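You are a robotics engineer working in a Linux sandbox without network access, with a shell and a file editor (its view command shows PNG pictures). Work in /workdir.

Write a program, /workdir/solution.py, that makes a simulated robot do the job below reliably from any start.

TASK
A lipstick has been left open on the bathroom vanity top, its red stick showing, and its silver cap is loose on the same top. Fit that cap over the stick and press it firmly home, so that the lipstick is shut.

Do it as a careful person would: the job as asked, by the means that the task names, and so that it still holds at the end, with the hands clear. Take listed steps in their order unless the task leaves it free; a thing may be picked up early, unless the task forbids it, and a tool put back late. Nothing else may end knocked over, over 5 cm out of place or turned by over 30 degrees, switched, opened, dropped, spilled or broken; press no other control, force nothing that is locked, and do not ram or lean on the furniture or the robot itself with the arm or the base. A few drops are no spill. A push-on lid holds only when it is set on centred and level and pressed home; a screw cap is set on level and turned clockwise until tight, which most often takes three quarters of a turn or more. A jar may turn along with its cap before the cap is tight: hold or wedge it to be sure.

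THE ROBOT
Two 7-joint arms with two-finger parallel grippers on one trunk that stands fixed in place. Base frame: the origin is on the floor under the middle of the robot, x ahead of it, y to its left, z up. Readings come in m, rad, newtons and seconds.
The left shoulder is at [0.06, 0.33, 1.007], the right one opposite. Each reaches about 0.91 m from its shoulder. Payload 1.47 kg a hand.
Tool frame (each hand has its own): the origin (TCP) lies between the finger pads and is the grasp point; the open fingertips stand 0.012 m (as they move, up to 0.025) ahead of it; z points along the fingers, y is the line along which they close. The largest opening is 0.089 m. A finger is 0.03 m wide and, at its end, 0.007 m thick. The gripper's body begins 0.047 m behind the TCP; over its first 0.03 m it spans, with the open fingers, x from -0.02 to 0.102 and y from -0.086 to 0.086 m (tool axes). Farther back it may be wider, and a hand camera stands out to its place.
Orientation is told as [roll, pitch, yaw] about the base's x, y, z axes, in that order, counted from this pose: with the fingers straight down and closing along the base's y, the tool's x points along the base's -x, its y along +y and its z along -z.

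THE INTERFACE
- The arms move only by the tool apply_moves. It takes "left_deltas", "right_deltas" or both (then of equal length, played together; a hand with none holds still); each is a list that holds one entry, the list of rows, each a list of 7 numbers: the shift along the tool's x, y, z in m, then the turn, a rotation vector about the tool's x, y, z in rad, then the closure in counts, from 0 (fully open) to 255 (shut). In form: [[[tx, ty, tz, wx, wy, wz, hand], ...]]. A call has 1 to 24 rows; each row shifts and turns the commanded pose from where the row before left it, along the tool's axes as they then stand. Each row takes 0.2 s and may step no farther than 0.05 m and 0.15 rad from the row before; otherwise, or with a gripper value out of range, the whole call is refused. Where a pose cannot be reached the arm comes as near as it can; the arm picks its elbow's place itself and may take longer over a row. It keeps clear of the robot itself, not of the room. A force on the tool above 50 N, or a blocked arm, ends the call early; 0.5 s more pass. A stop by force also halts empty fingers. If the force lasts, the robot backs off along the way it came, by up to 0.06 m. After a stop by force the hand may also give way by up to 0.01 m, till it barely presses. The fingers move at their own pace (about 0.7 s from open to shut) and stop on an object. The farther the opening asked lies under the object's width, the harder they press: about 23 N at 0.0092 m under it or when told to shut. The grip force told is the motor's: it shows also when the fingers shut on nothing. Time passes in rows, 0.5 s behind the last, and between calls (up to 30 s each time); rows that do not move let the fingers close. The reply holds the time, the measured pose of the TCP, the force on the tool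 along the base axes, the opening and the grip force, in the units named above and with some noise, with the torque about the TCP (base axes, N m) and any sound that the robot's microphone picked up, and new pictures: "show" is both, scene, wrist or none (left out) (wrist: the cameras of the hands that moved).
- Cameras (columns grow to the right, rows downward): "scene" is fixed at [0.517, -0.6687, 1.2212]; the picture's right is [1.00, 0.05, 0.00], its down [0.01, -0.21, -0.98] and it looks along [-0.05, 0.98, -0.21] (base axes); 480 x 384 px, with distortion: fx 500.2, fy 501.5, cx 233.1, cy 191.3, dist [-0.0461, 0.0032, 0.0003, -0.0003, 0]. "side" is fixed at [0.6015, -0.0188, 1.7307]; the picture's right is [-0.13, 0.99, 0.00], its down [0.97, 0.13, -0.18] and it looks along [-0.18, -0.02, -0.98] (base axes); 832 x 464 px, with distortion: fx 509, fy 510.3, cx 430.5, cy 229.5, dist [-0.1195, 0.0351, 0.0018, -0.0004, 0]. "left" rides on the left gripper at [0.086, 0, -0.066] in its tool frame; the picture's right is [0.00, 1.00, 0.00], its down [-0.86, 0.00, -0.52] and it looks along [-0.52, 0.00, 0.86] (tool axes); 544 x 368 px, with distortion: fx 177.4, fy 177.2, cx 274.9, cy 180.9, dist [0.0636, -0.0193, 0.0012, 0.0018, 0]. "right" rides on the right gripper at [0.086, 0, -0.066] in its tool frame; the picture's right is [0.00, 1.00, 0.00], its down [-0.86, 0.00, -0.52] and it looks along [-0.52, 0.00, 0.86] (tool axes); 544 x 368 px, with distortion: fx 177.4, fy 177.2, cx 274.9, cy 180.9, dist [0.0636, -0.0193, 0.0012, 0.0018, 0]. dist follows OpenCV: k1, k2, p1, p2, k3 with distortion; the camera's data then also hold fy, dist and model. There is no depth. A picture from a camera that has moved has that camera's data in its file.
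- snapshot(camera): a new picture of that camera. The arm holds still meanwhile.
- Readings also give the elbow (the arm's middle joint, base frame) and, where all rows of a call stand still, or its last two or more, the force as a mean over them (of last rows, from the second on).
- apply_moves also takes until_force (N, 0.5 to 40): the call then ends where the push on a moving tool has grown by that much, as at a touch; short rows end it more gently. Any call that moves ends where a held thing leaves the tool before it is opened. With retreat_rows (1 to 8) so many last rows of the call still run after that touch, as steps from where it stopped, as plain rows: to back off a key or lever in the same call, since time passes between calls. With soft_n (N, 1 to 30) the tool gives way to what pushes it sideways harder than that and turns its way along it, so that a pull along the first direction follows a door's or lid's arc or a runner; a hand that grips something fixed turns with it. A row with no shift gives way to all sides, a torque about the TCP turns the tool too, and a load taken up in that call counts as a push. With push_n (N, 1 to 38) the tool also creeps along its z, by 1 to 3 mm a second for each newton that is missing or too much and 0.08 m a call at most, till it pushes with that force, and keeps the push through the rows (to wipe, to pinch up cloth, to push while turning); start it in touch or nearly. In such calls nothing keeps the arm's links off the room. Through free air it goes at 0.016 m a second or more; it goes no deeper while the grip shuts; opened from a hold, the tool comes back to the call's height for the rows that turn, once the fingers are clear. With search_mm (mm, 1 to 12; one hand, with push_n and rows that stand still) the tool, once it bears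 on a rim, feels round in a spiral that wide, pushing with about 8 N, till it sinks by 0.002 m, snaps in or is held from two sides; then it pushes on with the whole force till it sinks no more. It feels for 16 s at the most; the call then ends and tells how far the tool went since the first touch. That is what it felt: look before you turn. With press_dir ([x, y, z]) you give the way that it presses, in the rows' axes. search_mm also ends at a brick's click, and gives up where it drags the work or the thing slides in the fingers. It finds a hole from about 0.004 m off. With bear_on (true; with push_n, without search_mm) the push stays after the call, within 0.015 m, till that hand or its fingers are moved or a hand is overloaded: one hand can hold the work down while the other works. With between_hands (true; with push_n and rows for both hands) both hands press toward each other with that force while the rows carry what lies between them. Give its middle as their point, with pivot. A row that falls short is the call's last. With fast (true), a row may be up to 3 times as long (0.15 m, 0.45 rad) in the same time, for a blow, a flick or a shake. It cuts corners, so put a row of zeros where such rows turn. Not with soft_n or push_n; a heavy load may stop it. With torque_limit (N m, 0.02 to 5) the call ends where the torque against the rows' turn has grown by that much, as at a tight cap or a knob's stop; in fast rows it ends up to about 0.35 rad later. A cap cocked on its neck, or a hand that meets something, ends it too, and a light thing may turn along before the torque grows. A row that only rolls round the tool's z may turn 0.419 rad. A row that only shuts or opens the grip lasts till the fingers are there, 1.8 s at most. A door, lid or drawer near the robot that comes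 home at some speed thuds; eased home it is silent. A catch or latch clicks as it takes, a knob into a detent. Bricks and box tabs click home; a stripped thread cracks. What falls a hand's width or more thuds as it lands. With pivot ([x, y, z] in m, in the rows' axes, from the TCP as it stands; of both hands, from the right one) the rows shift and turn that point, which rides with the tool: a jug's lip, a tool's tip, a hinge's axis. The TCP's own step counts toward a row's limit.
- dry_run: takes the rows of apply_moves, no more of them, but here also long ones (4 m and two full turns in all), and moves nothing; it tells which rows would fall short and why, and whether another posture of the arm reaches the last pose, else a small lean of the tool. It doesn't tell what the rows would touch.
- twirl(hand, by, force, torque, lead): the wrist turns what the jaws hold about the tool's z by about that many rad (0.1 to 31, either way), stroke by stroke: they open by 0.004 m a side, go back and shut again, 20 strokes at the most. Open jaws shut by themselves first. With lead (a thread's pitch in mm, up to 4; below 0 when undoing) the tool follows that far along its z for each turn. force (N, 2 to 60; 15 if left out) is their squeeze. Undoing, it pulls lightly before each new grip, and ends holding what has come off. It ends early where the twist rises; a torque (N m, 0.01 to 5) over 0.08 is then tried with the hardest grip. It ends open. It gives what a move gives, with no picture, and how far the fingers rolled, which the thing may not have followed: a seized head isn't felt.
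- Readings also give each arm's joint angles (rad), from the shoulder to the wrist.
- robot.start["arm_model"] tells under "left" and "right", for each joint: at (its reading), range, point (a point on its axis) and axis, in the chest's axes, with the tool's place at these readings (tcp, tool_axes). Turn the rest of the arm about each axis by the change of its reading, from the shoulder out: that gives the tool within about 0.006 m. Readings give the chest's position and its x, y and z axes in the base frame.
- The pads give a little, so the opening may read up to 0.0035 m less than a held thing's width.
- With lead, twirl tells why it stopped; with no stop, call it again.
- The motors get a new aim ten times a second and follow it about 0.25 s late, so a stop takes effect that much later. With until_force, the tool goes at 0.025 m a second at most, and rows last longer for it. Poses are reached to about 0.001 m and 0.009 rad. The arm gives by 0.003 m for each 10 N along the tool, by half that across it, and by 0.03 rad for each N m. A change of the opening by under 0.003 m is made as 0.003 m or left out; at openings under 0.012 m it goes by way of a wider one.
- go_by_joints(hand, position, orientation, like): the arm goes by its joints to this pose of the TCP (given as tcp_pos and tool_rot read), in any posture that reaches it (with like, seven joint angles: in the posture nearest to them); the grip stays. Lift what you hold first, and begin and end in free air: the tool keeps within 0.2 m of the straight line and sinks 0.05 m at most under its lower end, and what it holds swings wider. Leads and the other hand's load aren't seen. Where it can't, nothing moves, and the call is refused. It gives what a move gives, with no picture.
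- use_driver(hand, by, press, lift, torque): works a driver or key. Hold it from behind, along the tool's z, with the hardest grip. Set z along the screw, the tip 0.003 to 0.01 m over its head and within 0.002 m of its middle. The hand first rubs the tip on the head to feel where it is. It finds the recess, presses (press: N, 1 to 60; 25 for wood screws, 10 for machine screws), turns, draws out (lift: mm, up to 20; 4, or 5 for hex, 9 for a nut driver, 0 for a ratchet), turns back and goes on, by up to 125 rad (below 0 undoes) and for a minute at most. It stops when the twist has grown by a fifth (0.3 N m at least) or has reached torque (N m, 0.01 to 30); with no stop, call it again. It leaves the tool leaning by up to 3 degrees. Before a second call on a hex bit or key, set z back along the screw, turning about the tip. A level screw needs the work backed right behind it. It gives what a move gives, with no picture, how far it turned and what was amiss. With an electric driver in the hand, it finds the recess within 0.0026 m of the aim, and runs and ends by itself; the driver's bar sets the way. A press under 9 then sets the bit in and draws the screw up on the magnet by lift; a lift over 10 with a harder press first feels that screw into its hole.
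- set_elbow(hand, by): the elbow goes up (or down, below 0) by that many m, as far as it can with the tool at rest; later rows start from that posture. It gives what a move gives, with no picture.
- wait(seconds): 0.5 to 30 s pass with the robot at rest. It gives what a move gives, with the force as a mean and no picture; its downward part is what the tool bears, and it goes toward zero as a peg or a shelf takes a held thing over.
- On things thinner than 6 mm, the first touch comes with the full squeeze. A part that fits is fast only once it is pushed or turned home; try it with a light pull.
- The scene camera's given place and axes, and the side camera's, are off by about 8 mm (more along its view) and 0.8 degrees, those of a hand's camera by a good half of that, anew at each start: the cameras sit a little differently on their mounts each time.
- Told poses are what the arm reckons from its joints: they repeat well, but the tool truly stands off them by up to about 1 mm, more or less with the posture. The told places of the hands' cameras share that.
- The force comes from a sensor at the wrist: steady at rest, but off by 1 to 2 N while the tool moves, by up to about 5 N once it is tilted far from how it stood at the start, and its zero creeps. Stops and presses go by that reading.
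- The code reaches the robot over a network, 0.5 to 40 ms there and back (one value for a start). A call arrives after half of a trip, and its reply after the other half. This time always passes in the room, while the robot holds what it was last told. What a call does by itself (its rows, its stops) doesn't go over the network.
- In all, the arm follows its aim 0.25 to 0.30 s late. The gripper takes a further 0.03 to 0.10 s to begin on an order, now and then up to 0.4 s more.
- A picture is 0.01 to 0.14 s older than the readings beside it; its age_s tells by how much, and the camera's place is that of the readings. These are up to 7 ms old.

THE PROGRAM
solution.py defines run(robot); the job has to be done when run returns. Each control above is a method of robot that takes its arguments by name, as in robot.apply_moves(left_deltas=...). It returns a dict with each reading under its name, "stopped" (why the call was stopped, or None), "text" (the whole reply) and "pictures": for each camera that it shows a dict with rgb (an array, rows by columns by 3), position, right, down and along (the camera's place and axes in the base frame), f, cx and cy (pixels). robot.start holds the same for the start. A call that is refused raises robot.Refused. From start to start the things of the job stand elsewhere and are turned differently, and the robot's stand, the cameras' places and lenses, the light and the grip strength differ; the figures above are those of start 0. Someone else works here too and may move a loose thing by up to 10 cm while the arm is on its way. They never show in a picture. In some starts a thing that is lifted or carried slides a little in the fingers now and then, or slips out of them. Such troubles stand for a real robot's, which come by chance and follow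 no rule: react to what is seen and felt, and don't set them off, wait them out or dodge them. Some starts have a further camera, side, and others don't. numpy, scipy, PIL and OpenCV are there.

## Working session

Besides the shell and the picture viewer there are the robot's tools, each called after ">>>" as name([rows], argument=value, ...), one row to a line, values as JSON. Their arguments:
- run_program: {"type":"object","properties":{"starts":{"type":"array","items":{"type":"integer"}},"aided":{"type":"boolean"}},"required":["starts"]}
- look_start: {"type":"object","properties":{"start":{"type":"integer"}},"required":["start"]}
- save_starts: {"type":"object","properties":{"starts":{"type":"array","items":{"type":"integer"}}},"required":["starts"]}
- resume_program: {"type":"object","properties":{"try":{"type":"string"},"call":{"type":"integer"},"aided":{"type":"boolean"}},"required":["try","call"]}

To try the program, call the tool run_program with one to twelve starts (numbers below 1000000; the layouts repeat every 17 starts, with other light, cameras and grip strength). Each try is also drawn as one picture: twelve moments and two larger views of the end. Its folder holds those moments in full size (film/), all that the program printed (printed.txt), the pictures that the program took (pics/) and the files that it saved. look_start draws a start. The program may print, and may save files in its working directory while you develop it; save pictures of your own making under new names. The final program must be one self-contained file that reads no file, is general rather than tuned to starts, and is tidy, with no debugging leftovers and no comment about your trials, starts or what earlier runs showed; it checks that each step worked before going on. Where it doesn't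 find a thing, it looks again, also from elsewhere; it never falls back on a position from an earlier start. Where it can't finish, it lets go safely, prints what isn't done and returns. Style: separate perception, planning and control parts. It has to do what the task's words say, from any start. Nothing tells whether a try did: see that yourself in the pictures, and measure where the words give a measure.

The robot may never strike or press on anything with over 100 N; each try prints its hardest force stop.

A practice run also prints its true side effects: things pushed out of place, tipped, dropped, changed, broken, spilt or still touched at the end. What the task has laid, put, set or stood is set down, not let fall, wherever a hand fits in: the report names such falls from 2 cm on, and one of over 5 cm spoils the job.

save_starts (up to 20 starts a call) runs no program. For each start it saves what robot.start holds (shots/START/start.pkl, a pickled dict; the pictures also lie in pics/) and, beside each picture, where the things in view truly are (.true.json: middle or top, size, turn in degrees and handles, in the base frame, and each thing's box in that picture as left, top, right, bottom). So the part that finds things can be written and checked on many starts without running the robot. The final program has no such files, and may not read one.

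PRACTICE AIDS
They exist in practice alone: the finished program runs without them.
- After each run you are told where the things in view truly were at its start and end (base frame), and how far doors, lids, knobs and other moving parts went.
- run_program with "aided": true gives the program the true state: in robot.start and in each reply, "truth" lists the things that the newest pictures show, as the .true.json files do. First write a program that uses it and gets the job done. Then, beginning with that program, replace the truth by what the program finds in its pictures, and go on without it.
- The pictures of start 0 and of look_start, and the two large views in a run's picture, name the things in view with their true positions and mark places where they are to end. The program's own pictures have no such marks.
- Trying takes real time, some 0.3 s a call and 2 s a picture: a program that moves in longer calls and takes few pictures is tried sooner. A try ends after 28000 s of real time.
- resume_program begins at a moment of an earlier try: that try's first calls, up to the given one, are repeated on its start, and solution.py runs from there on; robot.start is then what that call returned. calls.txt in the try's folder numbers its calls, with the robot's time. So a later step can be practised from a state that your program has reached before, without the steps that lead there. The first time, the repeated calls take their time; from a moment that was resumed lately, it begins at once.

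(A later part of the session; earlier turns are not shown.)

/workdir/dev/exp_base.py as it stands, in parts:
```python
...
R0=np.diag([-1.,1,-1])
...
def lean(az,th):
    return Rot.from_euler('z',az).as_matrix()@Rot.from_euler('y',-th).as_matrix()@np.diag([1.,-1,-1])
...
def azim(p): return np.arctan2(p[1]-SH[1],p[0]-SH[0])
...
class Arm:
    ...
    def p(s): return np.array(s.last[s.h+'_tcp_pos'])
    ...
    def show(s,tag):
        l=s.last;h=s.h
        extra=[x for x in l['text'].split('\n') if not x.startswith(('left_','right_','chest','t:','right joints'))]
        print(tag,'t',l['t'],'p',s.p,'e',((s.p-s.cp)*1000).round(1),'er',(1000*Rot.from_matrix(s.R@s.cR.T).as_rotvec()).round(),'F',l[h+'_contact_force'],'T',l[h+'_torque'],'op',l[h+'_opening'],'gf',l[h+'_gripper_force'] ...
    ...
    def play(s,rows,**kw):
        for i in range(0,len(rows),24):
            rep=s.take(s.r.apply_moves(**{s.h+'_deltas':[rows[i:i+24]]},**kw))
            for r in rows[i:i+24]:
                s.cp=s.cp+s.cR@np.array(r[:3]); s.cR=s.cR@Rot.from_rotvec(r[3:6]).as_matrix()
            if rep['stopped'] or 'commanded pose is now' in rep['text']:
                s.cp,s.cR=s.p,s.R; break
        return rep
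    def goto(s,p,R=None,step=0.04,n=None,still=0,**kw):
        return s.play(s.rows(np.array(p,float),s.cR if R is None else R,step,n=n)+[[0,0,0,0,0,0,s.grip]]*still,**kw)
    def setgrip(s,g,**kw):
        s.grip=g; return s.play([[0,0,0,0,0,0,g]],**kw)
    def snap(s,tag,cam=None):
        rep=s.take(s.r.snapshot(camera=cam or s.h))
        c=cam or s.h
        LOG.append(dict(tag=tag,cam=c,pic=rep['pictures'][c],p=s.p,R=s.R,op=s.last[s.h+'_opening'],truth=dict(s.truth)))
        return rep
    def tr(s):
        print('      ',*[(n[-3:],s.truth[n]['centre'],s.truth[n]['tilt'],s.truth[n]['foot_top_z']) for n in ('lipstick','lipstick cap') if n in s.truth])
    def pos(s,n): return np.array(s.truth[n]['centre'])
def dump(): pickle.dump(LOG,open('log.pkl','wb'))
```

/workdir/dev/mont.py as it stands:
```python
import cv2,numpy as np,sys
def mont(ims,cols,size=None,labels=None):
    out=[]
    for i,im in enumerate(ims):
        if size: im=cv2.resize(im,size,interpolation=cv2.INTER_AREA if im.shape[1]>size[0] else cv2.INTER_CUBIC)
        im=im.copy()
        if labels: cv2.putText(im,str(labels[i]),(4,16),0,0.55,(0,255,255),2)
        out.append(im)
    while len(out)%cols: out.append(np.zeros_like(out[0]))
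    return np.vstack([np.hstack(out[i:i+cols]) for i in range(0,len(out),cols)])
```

>>> run_program(starts=[1,2,3,4,5,6], aided=true)

```text
start 1: the program ran to its end; ended at 54 s after 58 calls; force stops 0; side effects: none; picture: runs/004_start1/film.png
truly, at the start (base frame, m): lipstick middle [0.643, 0.064, 0.893], turned -170.0 degrees; lipstick cap middle [0.58, -0.04, 0.883], turned -90.0 degrees; vanity light switch middle [0.706, 0.283, 1.196], turned to -0.0 degrees (shut 0.0, open 44.0); left tip-out tray middle [0.473, -0.223, 0.717], turned to -0.0 degrees (shut 0.0, open 40.0); exhaust fan switch middle [0.754, 0.283, 1.196], turned to -0.0 degrees (shut 0.0, open 44.0)
truly, at the end (base frame, m): lipstick middle [0.643, 0.064, 0.893], turned -171.0 degrees; lipstick cap middle [0.643, 0.064, 0.91], turned -90.0 degrees; left vanity drawer middle [0.626, 0.146, 0.706], slid to 0.0 (shut 0.0, open 0.328); left tip-out tray middle [0.473, -0.223, 0.717], turned to -0.0 degrees (shut 0.0, open 40.0); hand soap bottle middle [0.911, 0.072, 0.934], turned 145.0 degrees; hand soap bottle pump middle [0.917, 0.08, 1.039], slid to -0.0 (shut 0.0, open 0.008); vanity light switch middle [0.706, 0.283, 1.196], turned to -0.0 degrees (shut 0.0, open 44.0); exhaust fan switch middle [0.754, 0.283, 1.196], turned to -0.0 degrees (shut 0.0, open 44.0)
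truly, parts that move: vanity light switch turns from 0 (shut) to 44 (open) degrees: -0 at the start, -0 to -0 on the way, -0 at the end; left tip-out tray turns from 0 (shut) to 40 (open) degrees: -0 at the start, -0 to -0 on the way, -0 at the end; exhaust fan switch turns from 0 (shut) to 44 (open) degrees: -0 at the start, -0 to -0 on the way, -0 at the end; hand soap bottle pump slides from 0 (shut) to 8 (open) mm: -0 at the start, -0 to -0 on the way, -0 at the end; left vanity drawer slides from 0 (shut) to 328 (open) mm: 0 at the start, 0 to 0 on the way, 0 at the end; basin stopper slides from 0 (shut) to 15 (open) mm: 0 at the start, 0 to 0 on the way, 0 at the end
grip force 28.1
touch at mouth height 0.02770006037220052
       ('ick', [0.644, 0.064, 0.893], 0, [0.86, 0.926]) ('cap', [0.644, 0.064, 0.911], 0, [0.888, 0.935])
  0 h=[ 0.3703  0.3382 27.0998] F=[0.48, 0.24, 2.17] []
  1 h=[ 0.417   0.3123 27.0998] F=[0.21, 0.1, 3.71] []
  2 h=[ 0.8498  0.6029 27.0001] F=[-0.36, -0.29, 5.75] []
  3 h=[ 0.8498  0.7029 27.2001] F=[-0.67, -0.62, 6.85] []
  4 h=[ 1.1027  0.6968 27.1001] F=[-1.7, -1.26, 8.91] []
  5 h=[ 1.1356  0.8874 27.1012] F=[-0.97, -1.17, 9.72] []
  6 h=[ 0.8498  0.5029 25.9001] F=[-2.39, -1.84, 10.95] ['heard: snap']
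  7 h=[ 0.9498  0.6029 25.9001] F=[-3.33, -2.09, 12.48] []
  8 h=[ 1.1495  0.7708 25.9007] F=[-2.67, -2.11, 14.05] []
  9 h=[ 1.3159  0.8161 25.9013] F=[-2.93, -2.42, 15.14] []
  10 h=[ 1.4491  0.9388 25.9017] F=[-4.03, -3.14, 16.95] []
  11 h=[ 1.9352  1.3553 26.0025] F=[-4.58, -3.49, 18.19] []
  12 h=[ 2.1819  1.5294 26.0036] F=[-4.33, -2.61, 18.88] []
  13 h=[ 2.5483  1.7747 26.0048] F=[-5.43, -3.3, 20.89] []
  14 h=[ 2.5815  1.7973 25.6055] F=[-5.54, -3.32, 21.82] []
  15 h=[ 3.0341  2.1592 25.5084] F=[-4.81, -3.4, 23.38] []
CHANGE pushed 49.6 ('lipstick', False) [3. 2. 0.] 0 -> 0 op 0.0208
       ('ick', [0.646, 0.066, 0.893], 0, [0.86, 0.926]) ('cap', [0.646, 0.066, 0.91], 0, [0.886, 0.933])
CHANGE open 51.5 ('lipstick', False) [-3. -2.  0.] 0 -> 0 op 0.0536
CHANGE open 51.5 ('lipstick cap', False) [ 63. 104.  27.] 0 -> 0 op 0.0536
       ('ick', [0.643, 0.064, 0.893], 0, [0.86, 0.926]) ('cap', [0.643, 0.064, 0.91], 0, [0.886, 0.933])

start 2: the program ran to its end; ended at 56 s after 58 calls; force stops 0; side effects: none; picture: runs/004_start2/film.png
truly, at the start (base frame, m): lipstick middle [0.735, -0.018, 0.893], turned -86.0 degrees; lipstick cap middle [0.58, -0.04, 0.883], turned -90.0 degrees; vanity light switch middle [0.706, 0.283, 1.196], turned to -0.0 degrees (shut 0.0, open 44.0); left tip-out tray middle [0.473, -0.223, 0.717], turned to -0.0 degrees (shut 0.0, open 40.0); exhaust fan switch middle [0.754, 0.283, 1.196], turned to -0.0 degrees (shut 0.0, open 44.0)
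truly, at the end (base frame, m): lipstick middle [0.735, -0.018, 0.893], turned -87.0 degrees; lipstick cap middle [0.735, -0.018, 0.91], turned -95.0 degrees; left vanity drawer middle [0.626, 0.146, 0.706], slid to 0.0 (shut 0.0, open 0.328); left tip-out tray middle [0.473, -0.223, 0.717], turned to -0.0 degrees (shut 0.0, open 40.0); hand soap bottle middle [0.966, 0.072, 0.934], turned 145.0 degrees; hand soap bottle pump middle [0.972, 0.08, 1.039], slid to -0.0 (shut 0.0, open 0.008); vanity light switch middle [0.706, 0.283, 1.196], turned to -0.0 degrees (shut 0.0, open 44.0); exhaust fan switch middle [0.754, 0.283, 1.196], turned to -0.0 degrees (shut 0.0, open 44.0); basin stopper middle [0.707, -0.425, 0.726], slid to 0.0 (shut 0.0, open 0.015)
truly, parts that move: vanity light switch turns from 0 (shut) to 44 (open) degrees: -0 at the start, -0 to -0 on the way, -0 at the end; left tip-out tray turns from 0 (shut) to 40 (open) degrees: -0 at the start, -0 to -0 on the way, -0 at the end; exhaust fan switch turns from 0 (shut) to 44 (open) degrees: -0 at the start, -0 to -0 on the way, -0 at the end; left vanity drawer slides from 0 (shut) to 328 (open) mm: 0 at the start, 0 to 0 on the way, 0 at the end; hand soap bottle pump slides from 0 (shut) to 8 (open) mm: -0 at the start, -0 to -0 on the way, -0 at the end; faucet lever turns from 0 (shut) to 25 (open) degrees: -0 at the start, -0 to -0 on the way, -0 at the end; faucet temperature collar turns from -45 (shut) to 45 (open) degrees: 0 at the start, 0 to 0 on the way, 0 at the end; basin stopper slides from 0 (shut) to 15 (open) mm: 0 at the start, 0 to 0 on the way, 0 at the end
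grip force 22.6
touch at mouth height 0.02769931701827477
       ('ick', [0.735, -0.018, 0.893], 0, [0.86, 0.926]) ('cap', [0.736, -0.018, 0.911], 0, [0.888, 0.935])
  0 h=[-0.0355  0.3621 27.5006] F=[-0.19, -0.24, 2.79] []
  1 h=[ 0.2364  0.3954 27.502 ] F=[-0.54, -0.2, 4.19] []
  2 h=[ 0.4364  0.2954 27.402 ] F=[-0.95, -0.33, 5.19] []
  3 h=[ 0.9089  0.2273 27.4034] F=[-1.94, -0.7, 7.22] []
  4 h=[ 1.0089  0.2273 27.4034] F=[-2.45, -0.83, 8.23] []
  5 h=[ 1.0167  0.2771 27.306 ] F=[-2.02, -0.96, 9.69] []
  6 h=[ 1.5167  0.3771 27.306 ] F=[-3.44, -1.22, 11.12] []
  7 h=[ 1.66    0.5445 27.2099] F=[-3.47, -1.54, 12.62] []
  8 h=[ 1.76    0.8445 27.2099] F=[-3.6, -1.63, 13.55] []
  9 h=[ 1.4882  0.7112 26.4078] F=[-4.5, -1.93, 14.54] ['heard: snap']
  10 h=[ 1.76    0.7445 26.4099] F=[-4.84, -2.01, 15.8] []
  11 h=[ 2.0324  0.9767 26.3121] F=[-5.13, -2.11, 16.73] []
  12 h=[ 2.7402  1.0265 26.2157] F=[-5.38, -1.53, 18.33] []
  13 h=[ 3.1115  1.1609 26.1182] F=[-5.79, -1.65, 19.31] []
  14 h=[ 3.3199  1.3095 26.0224] F=[-4.79, -1.68, 20.76] []
  15 h=[ 3.6917  1.5426 26.0254] F=[-5.31, -1.91, 21.8] []
CHANGE pushed 51.7 ('lipstick', False) [3. 1. 0.] 0 -> 0 op 0.0207
       ('ick', [0.738, -0.017, 0.893], 0, [0.86, 0.926]) ('cap', [0.738, -0.017, 0.91], 0, [0.886, 0.934])
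CHANGE open 53.9 ('lipstick', False) [-3. -1.  0.] 0 -> 0 op 0.054
CHANGE open 53.9 ('lipstick cap', False) [155.  22.  27.] 0 -> 0 op 0.054
       ('ick', [0.735, -0.018, 0.893], 0, [0.86, 0.926]) ('cap', [0.735, -0.018, 0.91], 0, [0.886, 0.933])

start 3: the program ran to its end; ended at 48 s after 59 calls; force stops 0; side effects: lipstick red/cap tipped; picture: runs/004_start3/film.png
truly, at the start (base frame, m): lipstick middle [0.734, 0.032, 0.893], turned 173.0 degrees; lipstick cap middle [0.58, -0.09, 0.883], turned -90.0 degrees; vanity light switch middle [0.706, 0.233, 1.196], turned to -0.0 degrees (shut 0.0, open 44.0); exhaust fan switch middle [0.754, 0.233, 1.196], turned to -0.0 degrees (shut 0.0, open 44.0)
truly, at the end (base frame, m): lipstick middle [0.734, 0.032, 0.893], turned 173.0 degrees; lipstick cap middle [0.618, -0.082, 0.871], turned -89.0 degrees; hand soap bottle middle [0.886, 0.022, 0.934], turned 145.0 degrees; left vanity drawer middle [0.626, 0.096, 0.706], slid to 0.0 (shut 0.0, open 0.328); hand soap bottle pump middle [0.892, 0.03, 1.039], slid to -0.0 (shut 0.0, open 0.008); left tip-out tray middle [0.473, -0.273, 0.717], turned to -0.0 degrees (shut 0.0, open 40.0); vanity light switch middle [0.706, 0.233, 1.196], turned to -0.0 degrees (shut 0.0, open 44.0); exhaust fan switch middle [0.754, 0.233, 1.196], turned to -0.0 degrees (shut 0.0, open 44.0)
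truly, parts that move: vanity light switch turns from 0 (shut) to 44 (open) degrees: -0 at the start, -0 to -0 on the way, -0 at the end; exhaust fan switch turns from 0 (shut) to 44 (open) degrees: -0 at the start, -0 to -0 on the way, -0 at the end; left tip-out tray turns from 0 (shut) to 40 (open) degrees: -0 at the start, -0 to -0 on the way, -0 at the end; hand soap bottle pump slides from 0 (shut) to 8 (open) mm: -0 at the start, -0 to -0 on the way, -0 at the end; left vanity drawer slides from 0 (shut) to 328 (open) mm: 0 at the start, 0 to 0 on the way, 0 at the end; basin stopper slides from 0 (shut) to 15 (open) mm: 0 at the start, 0 to 0 on the way, 0 at the end
grip force 27.5
CHANGE lift 26.1 ('lipstick cap', True) [-1.4  0.1 -0.5] 0 -> 3 op 0.0206
SETDOWN
set t 33.2 p [ 0.5812 -0.0905  0.9004] e [0. 0. 0.] er [0. 0. 0.] F [-0.2, -0.3, 0.4] T [0.02, -0.06, 0.0] op 0.0206 gf 27.7 ["stopped in row 1 (right hand): the force on the tool changed by as much as was asked; the commanded pose now lies on the row's line, as far along as the tool got"]
       ('ick', [0.734, 0.032, 0.893], 0, [0.86, 0.926]) ('cap', [0.58, -0.091, 0.884], 3, [0.86, 0.908])
CHANGE released 34.4 ('lipstick cap', False) [-1. -2.  0.] 0 -> 0 op 0.0536
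       ('ick', [0.734, 0.032, 0.893], 0, [0.86, 0.926]) ('cap', [0.579, -0.092, 0.883], 0, [0.86, 0.907])
grip force 28.1
CHANGE before 41.2 ('lipstick cap', True) [-97.5  35.   52.1] 0 -> 90 op 0.0
CHANGE over 42.7 ('lipstick cap', True) [-81.1  10.8 -54.1] 90 -> 90 op 0.0
LOST
       ('ick', [0.734, 0.032, 0.893], 0, [0.86, 0.926]) ('cap', [0.618, -0.082, 0.871], 90, [0.856, 0.885])
CHANGE lost 45.0 ('lipstick cap', False) [ 39.  10. -12.] 0 -> 90 op 0.0889
LYING

start 4: the program ran to its end; ended at 52 s after 58 calls; force stops 0; side effects: none; picture: runs/004_start4/film.png
truly, at the start (base frame, m): lipstick middle [0.572, 0.002, 0.893], turned 14.0 degrees; vanity light switch middle [0.706, 0.233, 1.196], turned to -0.0 degrees (shut 0.0, open 44.0); lipstick cap middle [0.58, -0.09, 0.883], turned -90.0 degrees
truly, at the end (base frame, m): lipstick middle [0.572, 0.003, 0.893], turned 14.0 degrees; lipstick cap middle [0.572, 0.004, 0.911], turned -82.0 degrees; left tip-out tray middle [0.473, -0.273, 0.717], turned to -0.0 degrees (shut 0.0, open 40.0); left vanity drawer middle [0.626, 0.096, 0.706], slid to 0.0 (shut 0.0, open 0.328); vanity light switch middle [0.706, 0.233, 1.196], turned to -0.0 degrees (shut 0.0, open 44.0)
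truly, parts that move: vanity light switch turns from 0 (shut) to 44 (open) degrees: -0 at the start, -0 to -0 on the way, -0 at the end; left tip-out tray turns from 0 (shut) to 40 (open) degrees: -0 at the start, -0 to -0 on the way, -0 at the end; hand soap bottle pump slides from 0 (shut) to 8 (open) mm: -0 at the start, -0 to -0 on the way, -0 at the end; left vanity drawer slides from 0 (shut) to 328 (open) mm: 0 at the start, 0 to 0 on the way, 0 at the end; basin stopper slides from 0 (shut) to 15 (open) mm: 0 at the start, 0 to 0 on the way, 0 at the end
grip force 28.1
touch at mouth height 0.0452008956723845
       ('ick', [0.572, 0.002, 0.893], 0, [0.86, 0.926]) ('cap', [0.571, 0.003, 0.929], 0, [0.905, 0.952])
  0 h=[ 0.2467  0.3401 45.2013] F=[0.39, -0.87, 1.49] []
  1 h=[ 0.0092  0.4985 42.6012] F=[0.18, -0.42, -0.38] []
  2 h=[-0.0908  0.5985 41.7012] F=[0.05, -0.45, -0.42] []
  3 h=[ 0.1092  0.5985 39.6012] F=[0.13, -0.46, -0.55] []
  4 h=[ 0.2092  0.5985 38.4012] F=[0.28, -0.24, -0.42] []
  5 h=[ 0.0092  0.4985 36.2012] F=[0.32, -0.17, -0.42] []
  6 h=[ 0.1092  0.4985 35.3012] F=[0.37, -0.21, -0.52] []
  7 h=[ 0.1092  0.6985 34.3012] F=[0.2, -0.27, -0.49] []
  8 h=[ 0.2092  0.5985 31.8012] F=[0.31, -0.48, -0.32] []
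  9 h=[ 0.3092  0.4985 31.0012] F=[0.46, -0.49, -0.55] []
  10 h=[ 0.3092  0.5985 29.0012] F=[0.41, -0.22, -0.58] []
  11 h=[ 0.3092  0.3985 28.0012] F=[0.37, -0.25, -0.3] []
  12 h=[ 0.6762  0.5415 27.6021] F=[0.01, -0.56, 1.95] []
  13 h=[ 0.8762  0.5415 27.6021] F=[-0.75, -1.03, 3.79] []
  14 h=[ 0.8765  0.8411 27.4021] F=[-0.71, -1.84, 5.24] []
  15 h=[ 1.2432  0.8845 27.403 ] F=[-1.7, -1.66, 6.57] []
       ('ick', [0.572, 0.003, 0.893], 0, [0.86, 0.926]) ('cap', [0.573, 0.003, 0.911], 0, [0.888, 0.935])
CHANGE open 49.7 ('lipstick cap', False) [-8. 94. 28.] 0 -> 0 op 0.0541
       ('ick', [0.572, 0.003, 0.893], 0, [0.86, 0.926]) ('cap', [0.572, 0.004, 0.911], 0, [0.888, 0.935])

start 5: the program ran to its end; ended at 52 s after 58 calls; force stops 0; side effects: none; picture: runs/004_start5/film.png
truly, at the start (base frame, m): lipstick middle [0.613, 0.077, 0.893], turned 136.0 degrees; vanity light switch middle [0.706, 0.283, 1.196], turned to -0.0 degrees (shut 0.0, open 44.0); lipstick cap middle [0.58, -0.04, 0.883], turned -90.0 degrees; exhaust fan switch middle [0.754, 0.283, 1.196], turned to -0.0 degrees (shut 0.0, open 44.0)
truly, at the end (base frame, m): lipstick middle [0.615, 0.077, 0.893], turned 136.0 degrees; lipstick cap middle [0.614, 0.078, 0.911], turned -83.0 degrees; left vanity drawer middle [0.626, 0.146, 0.706], slid to 0.0 (shut 0.0, open 0.328); left tip-out tray middle [0.473, -0.223, 0.717], turned to -0.0 degrees (shut 0.0, open 40.0); hand soap bottle middle [0.871, 0.072, 0.934], turned 145.0 degrees; vanity light switch middle [0.706, 0.283, 1.196], turned to -0.0 degrees (shut 0.0, open 44.0); exhaust fan switch middle [0.754, 0.283, 1.196], turned to -0.0 degrees (shut 0.0, open 44.0)
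truly, parts that move: vanity light switch turns from 0 (shut) to 44 (open) degrees: -0 at the start, -0 to -0 on the way, -0 at the end; exhaust fan switch turns from 0 (shut) to 44 (open) degrees: -0 at the start, -0 to -0 on the way, -0 at the end; left tip-out tray turns from 0 (shut) to 40 (open) degrees: -0 at the start, -0 to -0 on the way, -0 at the end; hand soap bottle pump slides from 0 (shut) to 8 (open) mm: -0 at the start, -0 to -0 on the way, -0 at the end; left vanity drawer slides from 0 (shut) to 328 (open) mm: 0 at the start, 0 to 0 on the way, 0 at the end; basin stopper slides from 0 (shut) to 15 (open) mm: 0 at the start, 0 to 0 on the way, 0 at the end
grip force 27.9
touch at mouth height 0.04540038258750756
       ('ick', [0.613, 0.077, 0.893], 0, [0.86, 0.926]) ('cap', [0.614, 0.077, 0.929], 0, [0.906, 0.953])
  0 h=[ 0.5891 -0.4448 43.3013] F=[-0.19, 0.06, 0.24] []
  1 h=[ 0.7215 -0.2209 42.5008] F=[-0.03, 0.12, -0.12] []
  2 h=[ 0.5215 -0.3209 41.5008] F=[-0.16, 0.04, -0.17] []
  3 h=[ 0.6891 -0.1448 39.2013] F=[-0.31, 0.08, -0.03] []
  4 h=[ 0.8891 -0.3448 38.2013] F=[-0.11, 0.19, -0.09] []
  5 h=[ 0.8891 -0.3448 36.0013] F=[-0.24, 0.1, -0.24] []
  6 h=[ 0.7891 -0.2448 35.1013] F=[-0.1, 0.18, -0.19] []
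  7 h=[ 0.8891 -0.0448 33.2013] F=[-0.19, 0.13, -0.19] []
  8 h=[ 0.9891 -0.3448 32.2013] F=[-0.26, 0.26, -0.16] []
  9 h=[ 0.9891 -0.0448 30.2013] F=[-0.12, 0.27, -0.2] []
  10 h=[ 0.9891 -0.2448 29.2013] F=[0.0, 0.2, -0.31] []
  11 h=[ 0.9891 -0.0448 28.1013] F=[-0.22, 0.14, -0.22] []
  12 h=[ 1.6864  0.127  27.6   ] F=[0.07, 0.25, 1.79] []
  13 h=[ 1.7864  0.227  27.5   ] F=[-0.54, -0.15, 3.72] []
  14 h=[ 2.1512  0.4748 27.4993] F=[-0.91, -0.38, 5.0] []
  15 h=[ 1.9161  0.5227 27.4987] F=[-0.09, 0.02, 5.9] []
CHANGE pushed 48.1 ('lipstick', False) [2. 0. 0.] 0 -> 0 op 0.0208
       ('ick', [0.615, 0.077, 0.893], 0, [0.86, 0.926]) ('cap', [0.615, 0.078, 0.911], 0, [0.887, 0.935])
CHANGE open 50.0 ('lipstick cap', False) [ 34. 118.  28.] 0 -> 0 op 0.054
       ('ick', [0.615, 0.077, 0.893], 0, [0.86, 0.926]) ('cap', [0.614, 0.078, 0.911], 0, [0.888, 0.935])

start 6: the program ran to its end; ended at 53 s after 58 calls; force stops 0; side effects: none; picture: runs/004_start6/film.png
truly, at the start (base frame, m): lipstick middle [0.554, 0.026, 0.893], turned -27.0 degrees; vanity light switch middle [0.706, 0.283, 1.196], turned to -0.0 degrees (shut 0.0, open 44.0); lipstick cap middle [0.58, -0.04, 0.883], turned -90.0 degrees; exhaust fan switch middle [0.754, 0.283, 1.196], turned to -0.0 degrees (shut 0.0, open 44.0); left tip-out tray middle [0.473, -0.223, 0.717], turned to -0.0 degrees (shut 0.0, open 40.0)
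truly, at the end (base frame, m): lipstick middle [0.554, 0.027, 0.893], turned -27.0 degrees; lipstick cap middle [0.554, 0.027, 0.911], turned -84.0 degrees; left tip-out tray middle [0.473, -0.223, 0.717], turned to -0.0 degrees (shut 0.0, open 40.0); left vanity drawer middle [0.626, 0.146, 0.706], slid to 0.0 (shut 0.0, open 0.328); vanity light switch middle [0.706, 0.283, 1.196], turned to -0.0 degrees (shut 0.0, open 44.0)
truly, parts that move: vanity light switch turns from 0 (shut) to 44 (open) degrees: -0 at the start, -0 to -0 on the way, -0 at the end; exhaust fan switch turns from 0 (shut) to 44 (open) degrees: -0 at the start, -0 to -0 on the way, -0 at the end; left tip-out tray turns from 0 (shut) to 40 (open) degrees: -0 at the start, -0 to -0 on the way, -0 at the end; hand soap bottle pump slides from 0 (shut) to 8 (open) mm: -0 at the start, -0 to -0 on the way, -0 at the end; left vanity drawer slides from 0 (shut) to 328 (open) mm: 0 at the start, 0 to 0 on the way, 0 at the end; basin stopper slides from 0 (shut) to 15 (open) mm: 0 at the start, 0 to 0 on the way, 0 at the end
grip force 27.7
touch at mouth height 0.0455006675929418
       ('ick', [0.554, 0.026, 0.893], 1, [0.86, 0.926]) ('cap', [0.554, 0.027, 0.929], 0, [0.905, 0.953])
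  0 h=[-0.078   0.6018 45.5006] F=[0.97, -0.66, 1.5] []
  1 h=[-0.0639  0.5831 42.0006] F=[0.5, -0.49, 1.4] []
  2 h=[ 0.1015  0.4301 41.0007] F=[0.49, -0.18, -0.3] []
  3 h=[ 0.0015  0.3301 40.0007] F=[0.38, -0.18, -0.23] []
  4 h=[ 0.2015  0.6301 37.9007] F=[0.52, -0.31, -0.34] []
  5 h=[ 0.3015  0.5301 37.0007] F=[0.54, -0.31, -0.2] []
  6 h=[ 0.3015  0.5301 34.7007] F=[0.45, -0.18, -0.25] []
  7 h=[ 0.1015  0.5301 33.7007] F=[0.43, -0.29, -0.27] []
  8 h=[ 0.4015  0.5301 31.8007] F=[0.49, -0.21, -0.21] []
  9 h=[ 0.3015  0.6301 30.7007] F=[0.45, -0.31, -0.19] []
  10 h=[ 0.4015  0.5301 29.6007] F=[0.31, -0.3, -0.25] []
  11 h=[ 0.4015  0.5301 27.7007] F=[0.43, -0.27, -0.04] []
  12 h=[ 0.4015  0.5301 27.6007] F=[0.49, -0.38, 1.61] []
  13 h=[ 0.6466  0.6055 27.501 ] F=[-0.15, -0.87, 4.49] []
  14 h=[ 0.8794  0.629  27.5012] F=[-0.76, -1.2, 5.91] []
  15 h=[ 0.8449  0.776  27.4017] F=[-0.24, -1.59, 6.88] []
       ('ick', [0.554, 0.027, 0.893], 0, [0.86, 0.926]) ('cap', [0.554, 0.028, 0.911], 0, [0.887, 0.935])
CHANGE open 50.5 ('lipstick cap', False) [-26.  67.  28.] 0 -> 0 op 0.054
       ('ick', [0.554, 0.027, 0.893], 0, [0.86, 0.926]) ('cap', [0.554, 0.027, 0.911], 0, [0.888, 0.935])
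```

```bash
cd /workdir/dev; cat > crop2.py <<'E'
import pickle,cv2,numpy as np,sys,glob
from mont import *
def proj(p,X):
    R=np.array([p['right'],p['down'],p['along']]); c=R@(X-p['position']); x,y=c[:2]/c[2]; r=x*x+y*y; k=1+p['dist'][0]*r+p['dist'][1]*r*r
    return p['cx']+p['f']*x*k,p['cy']+p['fy']*y*k
ims=[];lab=[]
for d in sys.argv[1].split(','):
    L=pickle.load(open(glob.glob(f'../runs/{d}')[0]+'/log.pkl','rb'))
    for l in L:
        if l['tag'] in sys.argv[2].split(','):
            u,v=proj(l['pic'],np.array(l['truth'][sys.argv[3]]['centre']))
            ims.append(cv2.resize(cv2.getRectSubPix(l['pic']['rgb'][:,:,::-1].copy(),(56,64),(u,v)),None,fx=4,fy=4,interpolation=cv2.INTER_CUBIC)); lab.append(l['tag'])
cv2.imwrite('../view/a.png',mont(ims,7,None,lab))
E
python3 crop2.py 004_start1,004_start4,004_start3 survey2,cal0,cal1,cal2,cal3,cal4,end,lost lipstick
```

```text
(no output)
```

View /workdir/view/a.png

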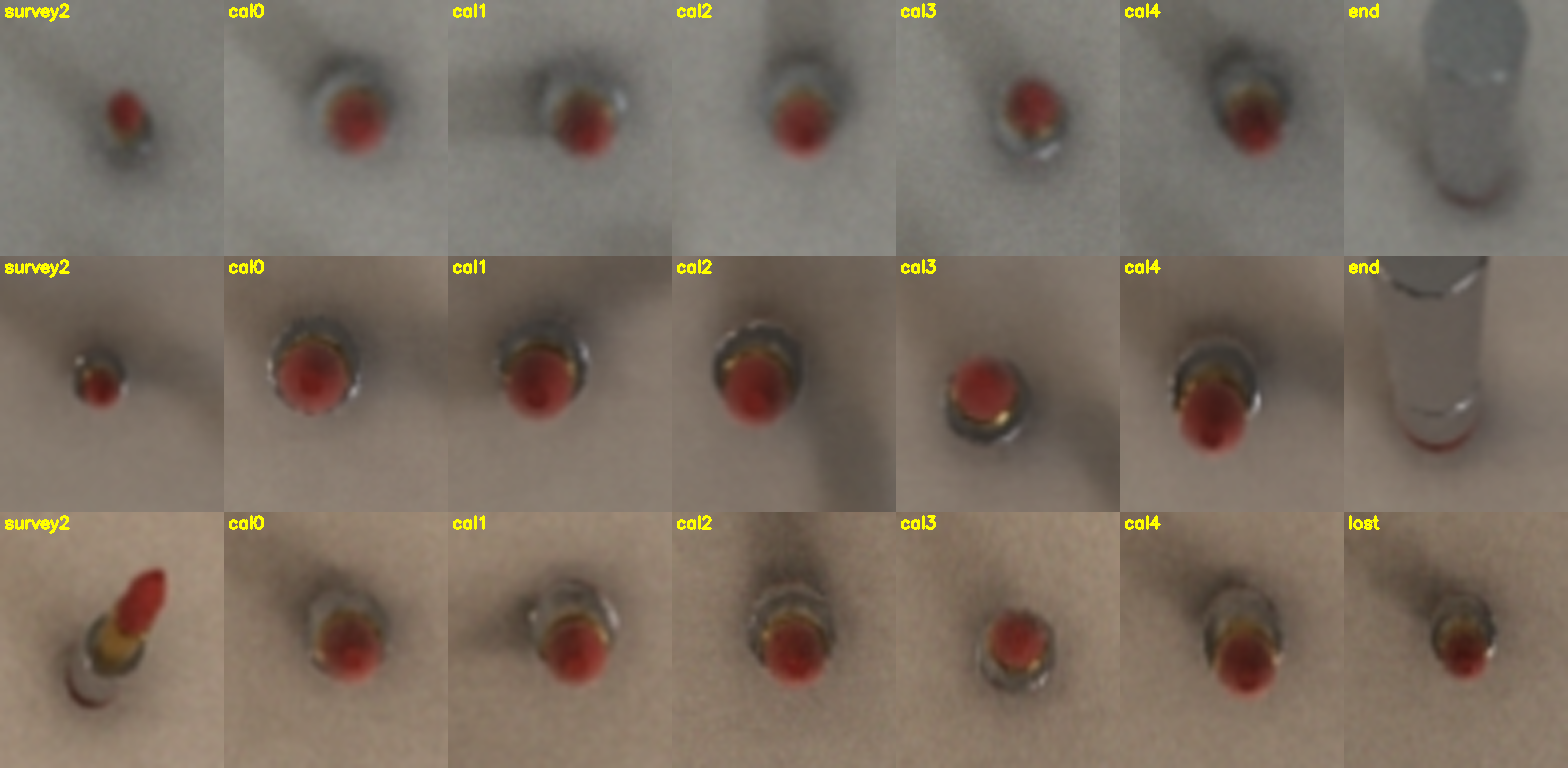

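```bash
cd /workdir/dev; cat > crop3.py <<'E'
import pickle,cv2,numpy as np,sys,glob
from mont import *
ims=[];lab=[]
tags=sys.argv[2].split(',')
for d in sys.argv[1].split(','):
    L=pickle.load(open(glob.glob(f'../runs/{d}')[0]+'/log.pkl','rb'))
    for t in tags:
        l=[l for l in L if l['tag']==t][0]
        ims.append(cv2.resize(l['pic']['rgb'][185:275,240:310,::-1],None,fx=3,fy=3,interpolation=cv2.INTER_CUBIC)); lab.append(d[-2:]+t)
cv2.imwrite('../view/a.png',mont(ims,8,None,lab))
E
python3 crop3.py 004_start1,004_start2,004_start3,004_start4,004_start5,004_start6 low,at,lift,over
```

```text
(no output)
```

View /workdir/view/a.png

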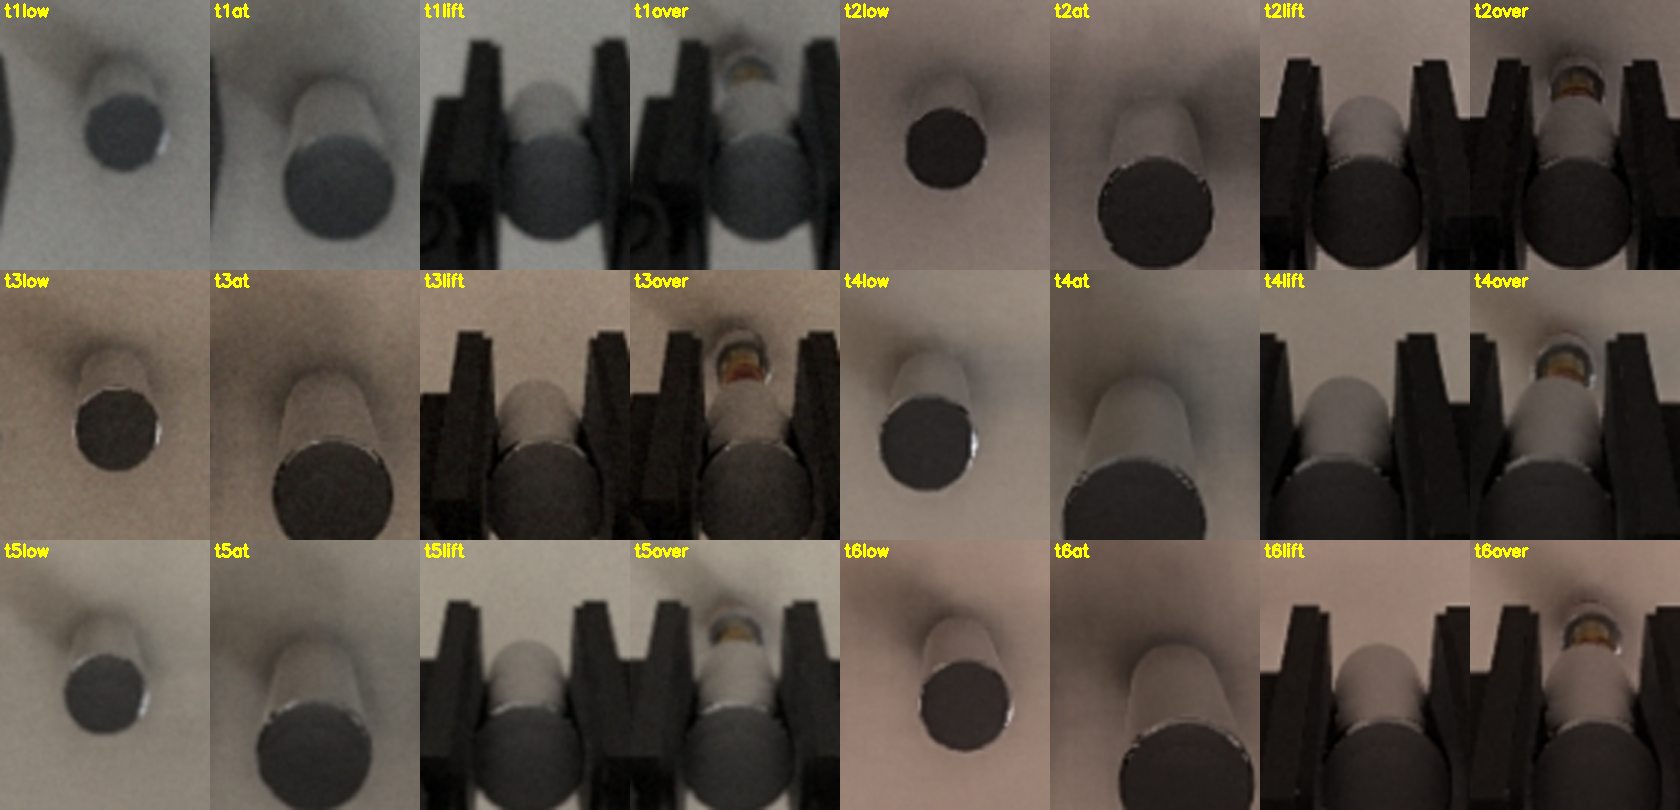

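```bash
cd /workdir; cat dev/exp_base.py - > solution.py <<'E'
def run(robot):
    l=Arm(robot,'left'); l.goto([0.27,0.27,1.2])
    a=Arm(robot); Z=0.86; th=np.radians(30); G=0.040
    cap=a.pos('lipstick cap'); lip=a.pos('lipstick'); snap=a.snap
    U=lambda az:np.array([np.cos(az),np.sin(az),0])
    try:
        a.goto([0.5,-0.08,1.05])
        for k,(az,t,off,h) in enumerate([(0.2,30,-0.02,0.10),(0.2,30,0.03,0.10),(-0.5,28,0.02,0.10),(0.2,28,0.01,0.05),(0.2,28,0.03,0.055),(0.2,20,0.0,0.10)]):
            a.goto(np.array([lip[0],lip[1],Z+h])+off*U(az),lean(az+np.pi,-np.radians(t)),still=2); snap(f'side{k}')
            if 'reach' in a.last['text']: a.show('side')
        a.goto([0.5,-0.1,1.08],Rot.from_euler('z',-1.2).as_matrix()@R0)
        a.goto([0.55,-0.08,1.08],lean(0.45,np.radians(15)),still=1); snap('survey')
        for k,(dy,t,off,h) in enumerate([(0,30,-0.12,0.09),(-0.7,10,0.0,0.10),(0.7,10,0.0,0.10),(0.0,50,-0.08,0.09),(0,30,-0.04,0.10),(0,30,0.02,0.10)]):
            az=azim(lip)+dy
            a.goto(np.array([lip[0],lip[1],Z+h])+off*U(az),lean(az,np.radians(t)),still=2); snap(f'cal{k}')
            if 'reach' in a.last['text']: a.show('cal')
        a.grip=100; R=lean(azim(cap),th)
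        a.goto([cap[0],cap[1],Z+0.11],R,still=1); snap('above')
        a.goto([cap[0],cap[1],Z+G],R,still=1); snap('at')
        a.setgrip(255); snap('grip'); a.show('grip')
        off=a.R.T@(np.array([cap[0],cap[1],Z])-a.p); off[1]=0
        a.goto([cap[0],cap[1],Z+G+0.08],R,still=1); snap('lift')
        R=lean(azim(lip),th); m=lambda h:np.array([lip[0],lip[1],Z+h])-R@off
        a.goto(m(0.075),R,still=1); snap('over'); a.tr()
        for k in range(5):
            r=a.goto(m(0.015),R,until_force=5); h=(a.p+a.R@off)-[lip[0],lip[1],Z]; print('touch',h*1000)
            if h[2]<0.03: break
        d=[float(x) for x in a.cR.T@[0,0,-1]]
        for f in (10,20,30,38):
            r=a.play([[0,0,0,0,0,0,255]]*10,push_n=f,press_dir=d); a.show(f'push{f}'); print(((a.p+a.R@off)-[lip[0],lip[1],Z])*1000); snap(f'p{f}'); a.tr()
        r=a.play([[0,0,0,0,0,0,255]]*2); a.show('after')
        r=a.play([[0,0,0,0,0,0,255]]*10,push_n=1,press_dir=d); a.show('ease'); snap('ease'); a.tr()
        r=a.play([[0,0,0,0,0,0,255]]*10,push_n=1,press_dir=d); a.show('ease'); snap('ease'); a.tr()
        a.setgrip(100); a.show('open')
        a.cp,a.cR=a.p,a.R
        a.goto(a.p+[0,0,0.06]); snap('up'); a.show('up'); a.tr()
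    finally: dump()
E
```

```text
(no output)
```

>>> run_program(starts=[5], aided=true)

```text
start 5: the program ran to its end; ended at 63 s after 56 calls; force stops 0; side effects: none; picture: runs/005_start5/film.png
truly, at the start (base frame, m): lipstick middle [0.613, 0.077, 0.893], turned 136.0 degrees; vanity light switch middle [0.706, 0.283, 1.196], turned to -0.0 degrees (shut 0.0, open 44.0); lipstick cap middle [0.58, -0.04, 0.883], turned -90.0 degrees; exhaust fan switch middle [0.754, 0.283, 1.196], turned to -0.0 degrees (shut 0.0, open 44.0)
truly, at the end (base frame, m): lipstick middle [0.61, 0.074, 0.893], turned 131.0 degrees; lipstick cap middle [0.61, 0.074, 0.91], turned -90.0 degrees; left vanity drawer middle [0.626, 0.146, 0.706], slid to 0.0 (shut 0.0, open 0.328); hand soap bottle middle [0.871, 0.072, 0.934], turned 145.0 degrees; vanity light switch middle [0.706, 0.283, 1.196], turned to -0.0 degrees (shut 0.0, open 44.0); exhaust fan switch middle [0.754, 0.283, 1.196], turned to -0.0 degrees (shut 0.0, open 44.0); left tip-out tray middle [0.473, -0.223, 0.717], turned to -0.0 degrees (shut 0.0, open 40.0)
truly, parts that move: vanity light switch turns from 0 (shut) to 44 (open) degrees: -0 at the start, -0 to -0 on the way, -0 at the end; exhaust fan switch turns from 0 (shut) to 44 (open) degrees: -0 at the start, -0 to -0 on the way, -0 at the end; left tip-out tray turns from 0 (shut) to 40 (open) degrees: -0 at the start, -0 to -0 on the way, -0 at the end; hand soap bottle pump slides from 0 (shut) to 8 (open) mm: -0 at the start, -0 to -0 on the way, -0 at the end; left vanity drawer slides from 0 (shut) to 328 (open) mm: 0 at the start, 0 to 0 on the way, 0 at the end; basin stopper slides from 0 (shut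) to 15 (open) mm: 0 at the start, 0 to 0 on the way, 0 at the end
grip t 37.9 p [ 0.5805 -0.0405  0.9002] e [ 0.5 -0.5  0.2] er [-5.  1.  2.] F [-0.1, 0.1, -0.1] T [-0.02, 0.02, -0.07] op 0.0208 gf 27.4 []
       ('ick', [0.613, 0.077, 0.893], 0, [0.86, 0.926]) ('cap', [0.614, 0.077, 0.958], 0, [0.934, 0.981])
touch [ 1.1748 -0.5185 26.6022]
push10 t 47.5 p [0.6144 0.0765 0.9263] e [ 0.2  0.  -0.5] er [ 3. -4. -1.] F [-1.5, -1.2, 9.6] T [-0.18, 0.19, -0.06] op 0.0208 gf 28.0 []
[ 1.5369 -0.3996 26.1025]
       ('ick', [0.614, 0.076, 0.893], 0, [0.86, 0.926]) ('cap', [0.614, 0.076, 0.91], 0, [0.886, 0.934])
push20 t 50.1 p [0.6152 0.0772 0.9263] e [ 1.   0.7 -0.5] er [ 11. -13.  -2.] F [-4.6, -3.4, 19.0] T [-0.2, 0.23, -0.06] op 0.0208 gf 27.9 []
[ 2.6856  0.6407 26.1075]
       ('ick', [0.615, 0.077, 0.893], 0, [0.86, 0.926]) ('cap', [0.615, 0.077, 0.91], 0, [0.886, 0.933])
push30 t 52.6 p [0.6178 0.0789 0.9081] e [  3.6   2.4 -18.7] er [ 19. -22.  -1.] F [-2.7, -1.5, 23.7] T [-0.11, 0.14, -0.04] op 0.0208 gf 27.5 []
[5.6744 2.6259 7.9182]
       ('ick', [0.616, 0.077, 0.893], 0, [0.86, 0.926]) ('cap', [0.616, 0.077, 0.91], 0, [0.886, 0.933])
push38 t 55.2 p [0.6187 0.0788 0.8892] e [  4.5   2.3 -37.6] er [ 24. -30.  -4.] F [-9.7, -5.8, 38.2] T [-0.24, 0.19, -0.12] op 0.0208 gf 28.1 []
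[  6.8691   2.7359 -10.9699]
       ('ick', [0.616, 0.077, 0.893], 0, [0.86, 0.926]) ('cap', [0.616, 0.077, 0.91], 0, [0.886, 0.934])
after t 56.1 p [0.6187 0.0788 0.8892] e [  4.5   2.3 -37.6] er [ 24. -30.  -4.] F [-9.6, -5.7, 38.1] T [-0.25, 0.2, -0.13] op 0.0208 gf 28.0 []
ease t 58.7 p [0.614  0.0763 0.8893] e [ -0.2  -0.2 -37.5] er [-1.  1. -0.] F [0.1, -0.1, 2.3] T [-0.02, 0.04, -0.05] op 0.0208 gf 28.2 []
       ('ick', [0.611, 0.075, 0.893], 2, [0.86, 0.927]) ('cap', [0.612, 0.075, 0.91], 2, [0.886, 0.934])
ease t 61.2 p [0.614  0.0763 0.8893] e [ -0.2  -0.2 -37.5] er [ 1. -1.  0.] F [-0.2, -0.1, 1.9] T [-0.03, 0.03, -0.05] op 0.0208 gf 27.7 []
       ('ick', [0.611, 0.075, 0.893], 2, [0.86, 0.927]) ('cap', [0.612, 0.075, 0.91], 2, [0.886, 0.934])
open t 62.4 p [0.6138 0.0762 0.8886] e [ -0.4  -0.3 -38.2] er [-1.  1. -0.] F [-0.1, 0.2, 1.0] T [-0.05, 0.04, -0.06] op 0.0544 gf 0.0 []
up t 63.5 p [0.6137 0.076  0.9476] e [-0.1 -0.2 -1. ] er [0. 0. 0.] F [-0.1, 0.0, -0.3] T [-0.01, 0.02, -0.05] op 0.0544 gf 0.0 []
       ('ick', [0.61, 0.074, 0.893], 0, [0.86, 0.926]) ('cap', [0.61, 0.074, 0.91], 0, [0.886, 0.933])
```

```bash
cd /workdir; d=$(ls -d runs/* | tail -1); head -12 $d/printed.txt | cut -c1-380; cd dev; python3 - <<'E'
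import pickle,cv2,numpy as np,glob
from mont import *
np.set_printoptions(precision=4,suppress=True,linewidth=200)
L=pickle.load(open(sorted(glob.glob('../runs/*'))[-1]+'/log.pkl','rb'))
ims=[]
for l in L:
    p=l['pic']
    if l['tag'][:3] in('sid','cal','p38'): print(l['tag'],l['R'].T@(p['position']-l['p']),l['R'].T@p['along'],l['R'].T@p['right'])
    if l['tag'] in ('side1','side2','side3','side4'):
        R=np.array([p['right'],p['down'],p['along']]); c=R@(np.array(l['truth']['lipstick']['centre'])-p['position']); u,v=p['cx']+p['f']*c[0]/c[2],p['cy']+p['f']*c[1]/c[2]
        ims.append(cv2.resize(cv2.getRectSubPix(p['rgb'][:,:,::-1].copy(),(70,170),(u,v)),None,fx=4,fy=4,interpolation=cv2.INTER_CUBIC))
cv2.imwrite('../view/a.png',mont(ims,4))
E
```

```text
grip t 37.9 p [ 0.5805 -0.0405  0.9002] e [ 0.5 -0.5  0.2] er [-5.  1.  2.] F [-0.1, 0.1, -0.1] T [-0.02, 0.02, -0.07] op 0.0208 gf 27.4 []
       ('ick', [0.613, 0.077, 0.893], 0, [0.86, 0.926]) ('cap', [0.614, 0.077, 0.958], 0, [0.934, 0.981])
touch [ 1.1748 -0.5185 26.6022]
push10 t 47.5 p [0.6144 0.0765 0.9263] e [ 0.2  0.  -0.5] er [ 3. -4. -1.] F [-1.5, -1.2, 9.6] T [-0.18, 0.19, -0.06] op 0.0208 gf 28.0 []
[ 1.5369 -0.3996 26.1025]
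       ('ick', [0.614, 0.076, 0.893], 0, [0.86, 0.926]) ('cap', [0.614, 0.076, 0.91], 0, [0.886, 0.934])
push20 t 50.1 p [0.6152 0.0772 0.9263] e [ 1.   0.7 -0.5] er [ 11. -13.  -2.] F [-4.6, -3.4, 19.0] T [-0.2, 0.23, -0.06] op 0.0208 gf 27.9 []
[ 2.6856  0.6407 26.1075]
       ('ick', [0.615, 0.077, 0.893], 0, [0.86, 0.926]) ('cap', [0.615, 0.077, 0.91], 0, [0.886, 0.933])
push30 t 52.6 p [0.6178 0.0789 0.9081] e [  3.6   2.4 -18.7] er [ 19. -22.  -1.] F [-2.7, -1.5, 23.7] T [-0.11, 0.14, -0.04] op 0.0208 gf 27.5 []
[5.6744 2.6259 7.9182]
       ('ick', [0.616, 0.077, 0.893], 0, [0.86, 0.926]) ('cap', [0.616, 0.077, 0.91], 0, [0.886, 0.933])
side0 [ 0.0865 -0.0004 -0.0656] [-0.5171 -0.0021  0.8559] [-0.0025  1.      0.001 ]
side1 [ 0.0864 -0.0001 -0.0653] [-0.5173 -0.002   0.8558] [-0.0022  1.      0.0009]
side2 [ 0.0861  0.0001 -0.0655] [-0.517  -0.0008  0.856 ] [-0.0016  1.0001 -0.    ]
side3 [ 0.0865 -0.0006 -0.0657] [-0.5168 -0.0004  0.8561] [-0.0013  0.9999 -0.0003]
side4 [ 0.0863 -0.0004 -0.0657] [-0.5168 -0.      0.8561] [-0.0003  1.     -0.0002]
side5 [ 0.0863 -0.0005 -0.0656] [-0.5169  0.0004  0.8561] [-0.0003  1.     -0.0006]
cal0 [ 0.0864  0.0005 -0.0657] [-0.5176 -0.0013  0.8556] [-0.0016  1.      0.0006]
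cal1 [ 0.0867  0.0007 -0.0658] [-0.5165 -0.0029  0.8563] [-0.0025  1.      0.0019]
cal2 [ 0.086   0.0007 -0.0656] [-0.5166 -0.0014  0.8563] [-0.002   1.0001  0.0005]
cal3 [ 0.0863  0.0003 -0.0658] [-0.5167  0.0008  0.8562] [-0.002   0.9999 -0.0021]
cal4 [ 0.0864  0.0007 -0.0656] [-0.5177 -0.0014  0.8555] [-0.0018  1.      0.0004]
cal5 [ 0.0862  0.0006 -0.0653] [-0.5174 -0.0019  0.8558] [-0.0022  1.      0.001 ]
p38 [ 0.0862  0.0003 -0.0655] [-0.5161 -0.0005  0.8565] [-0.0011  1.      0.    ]
```

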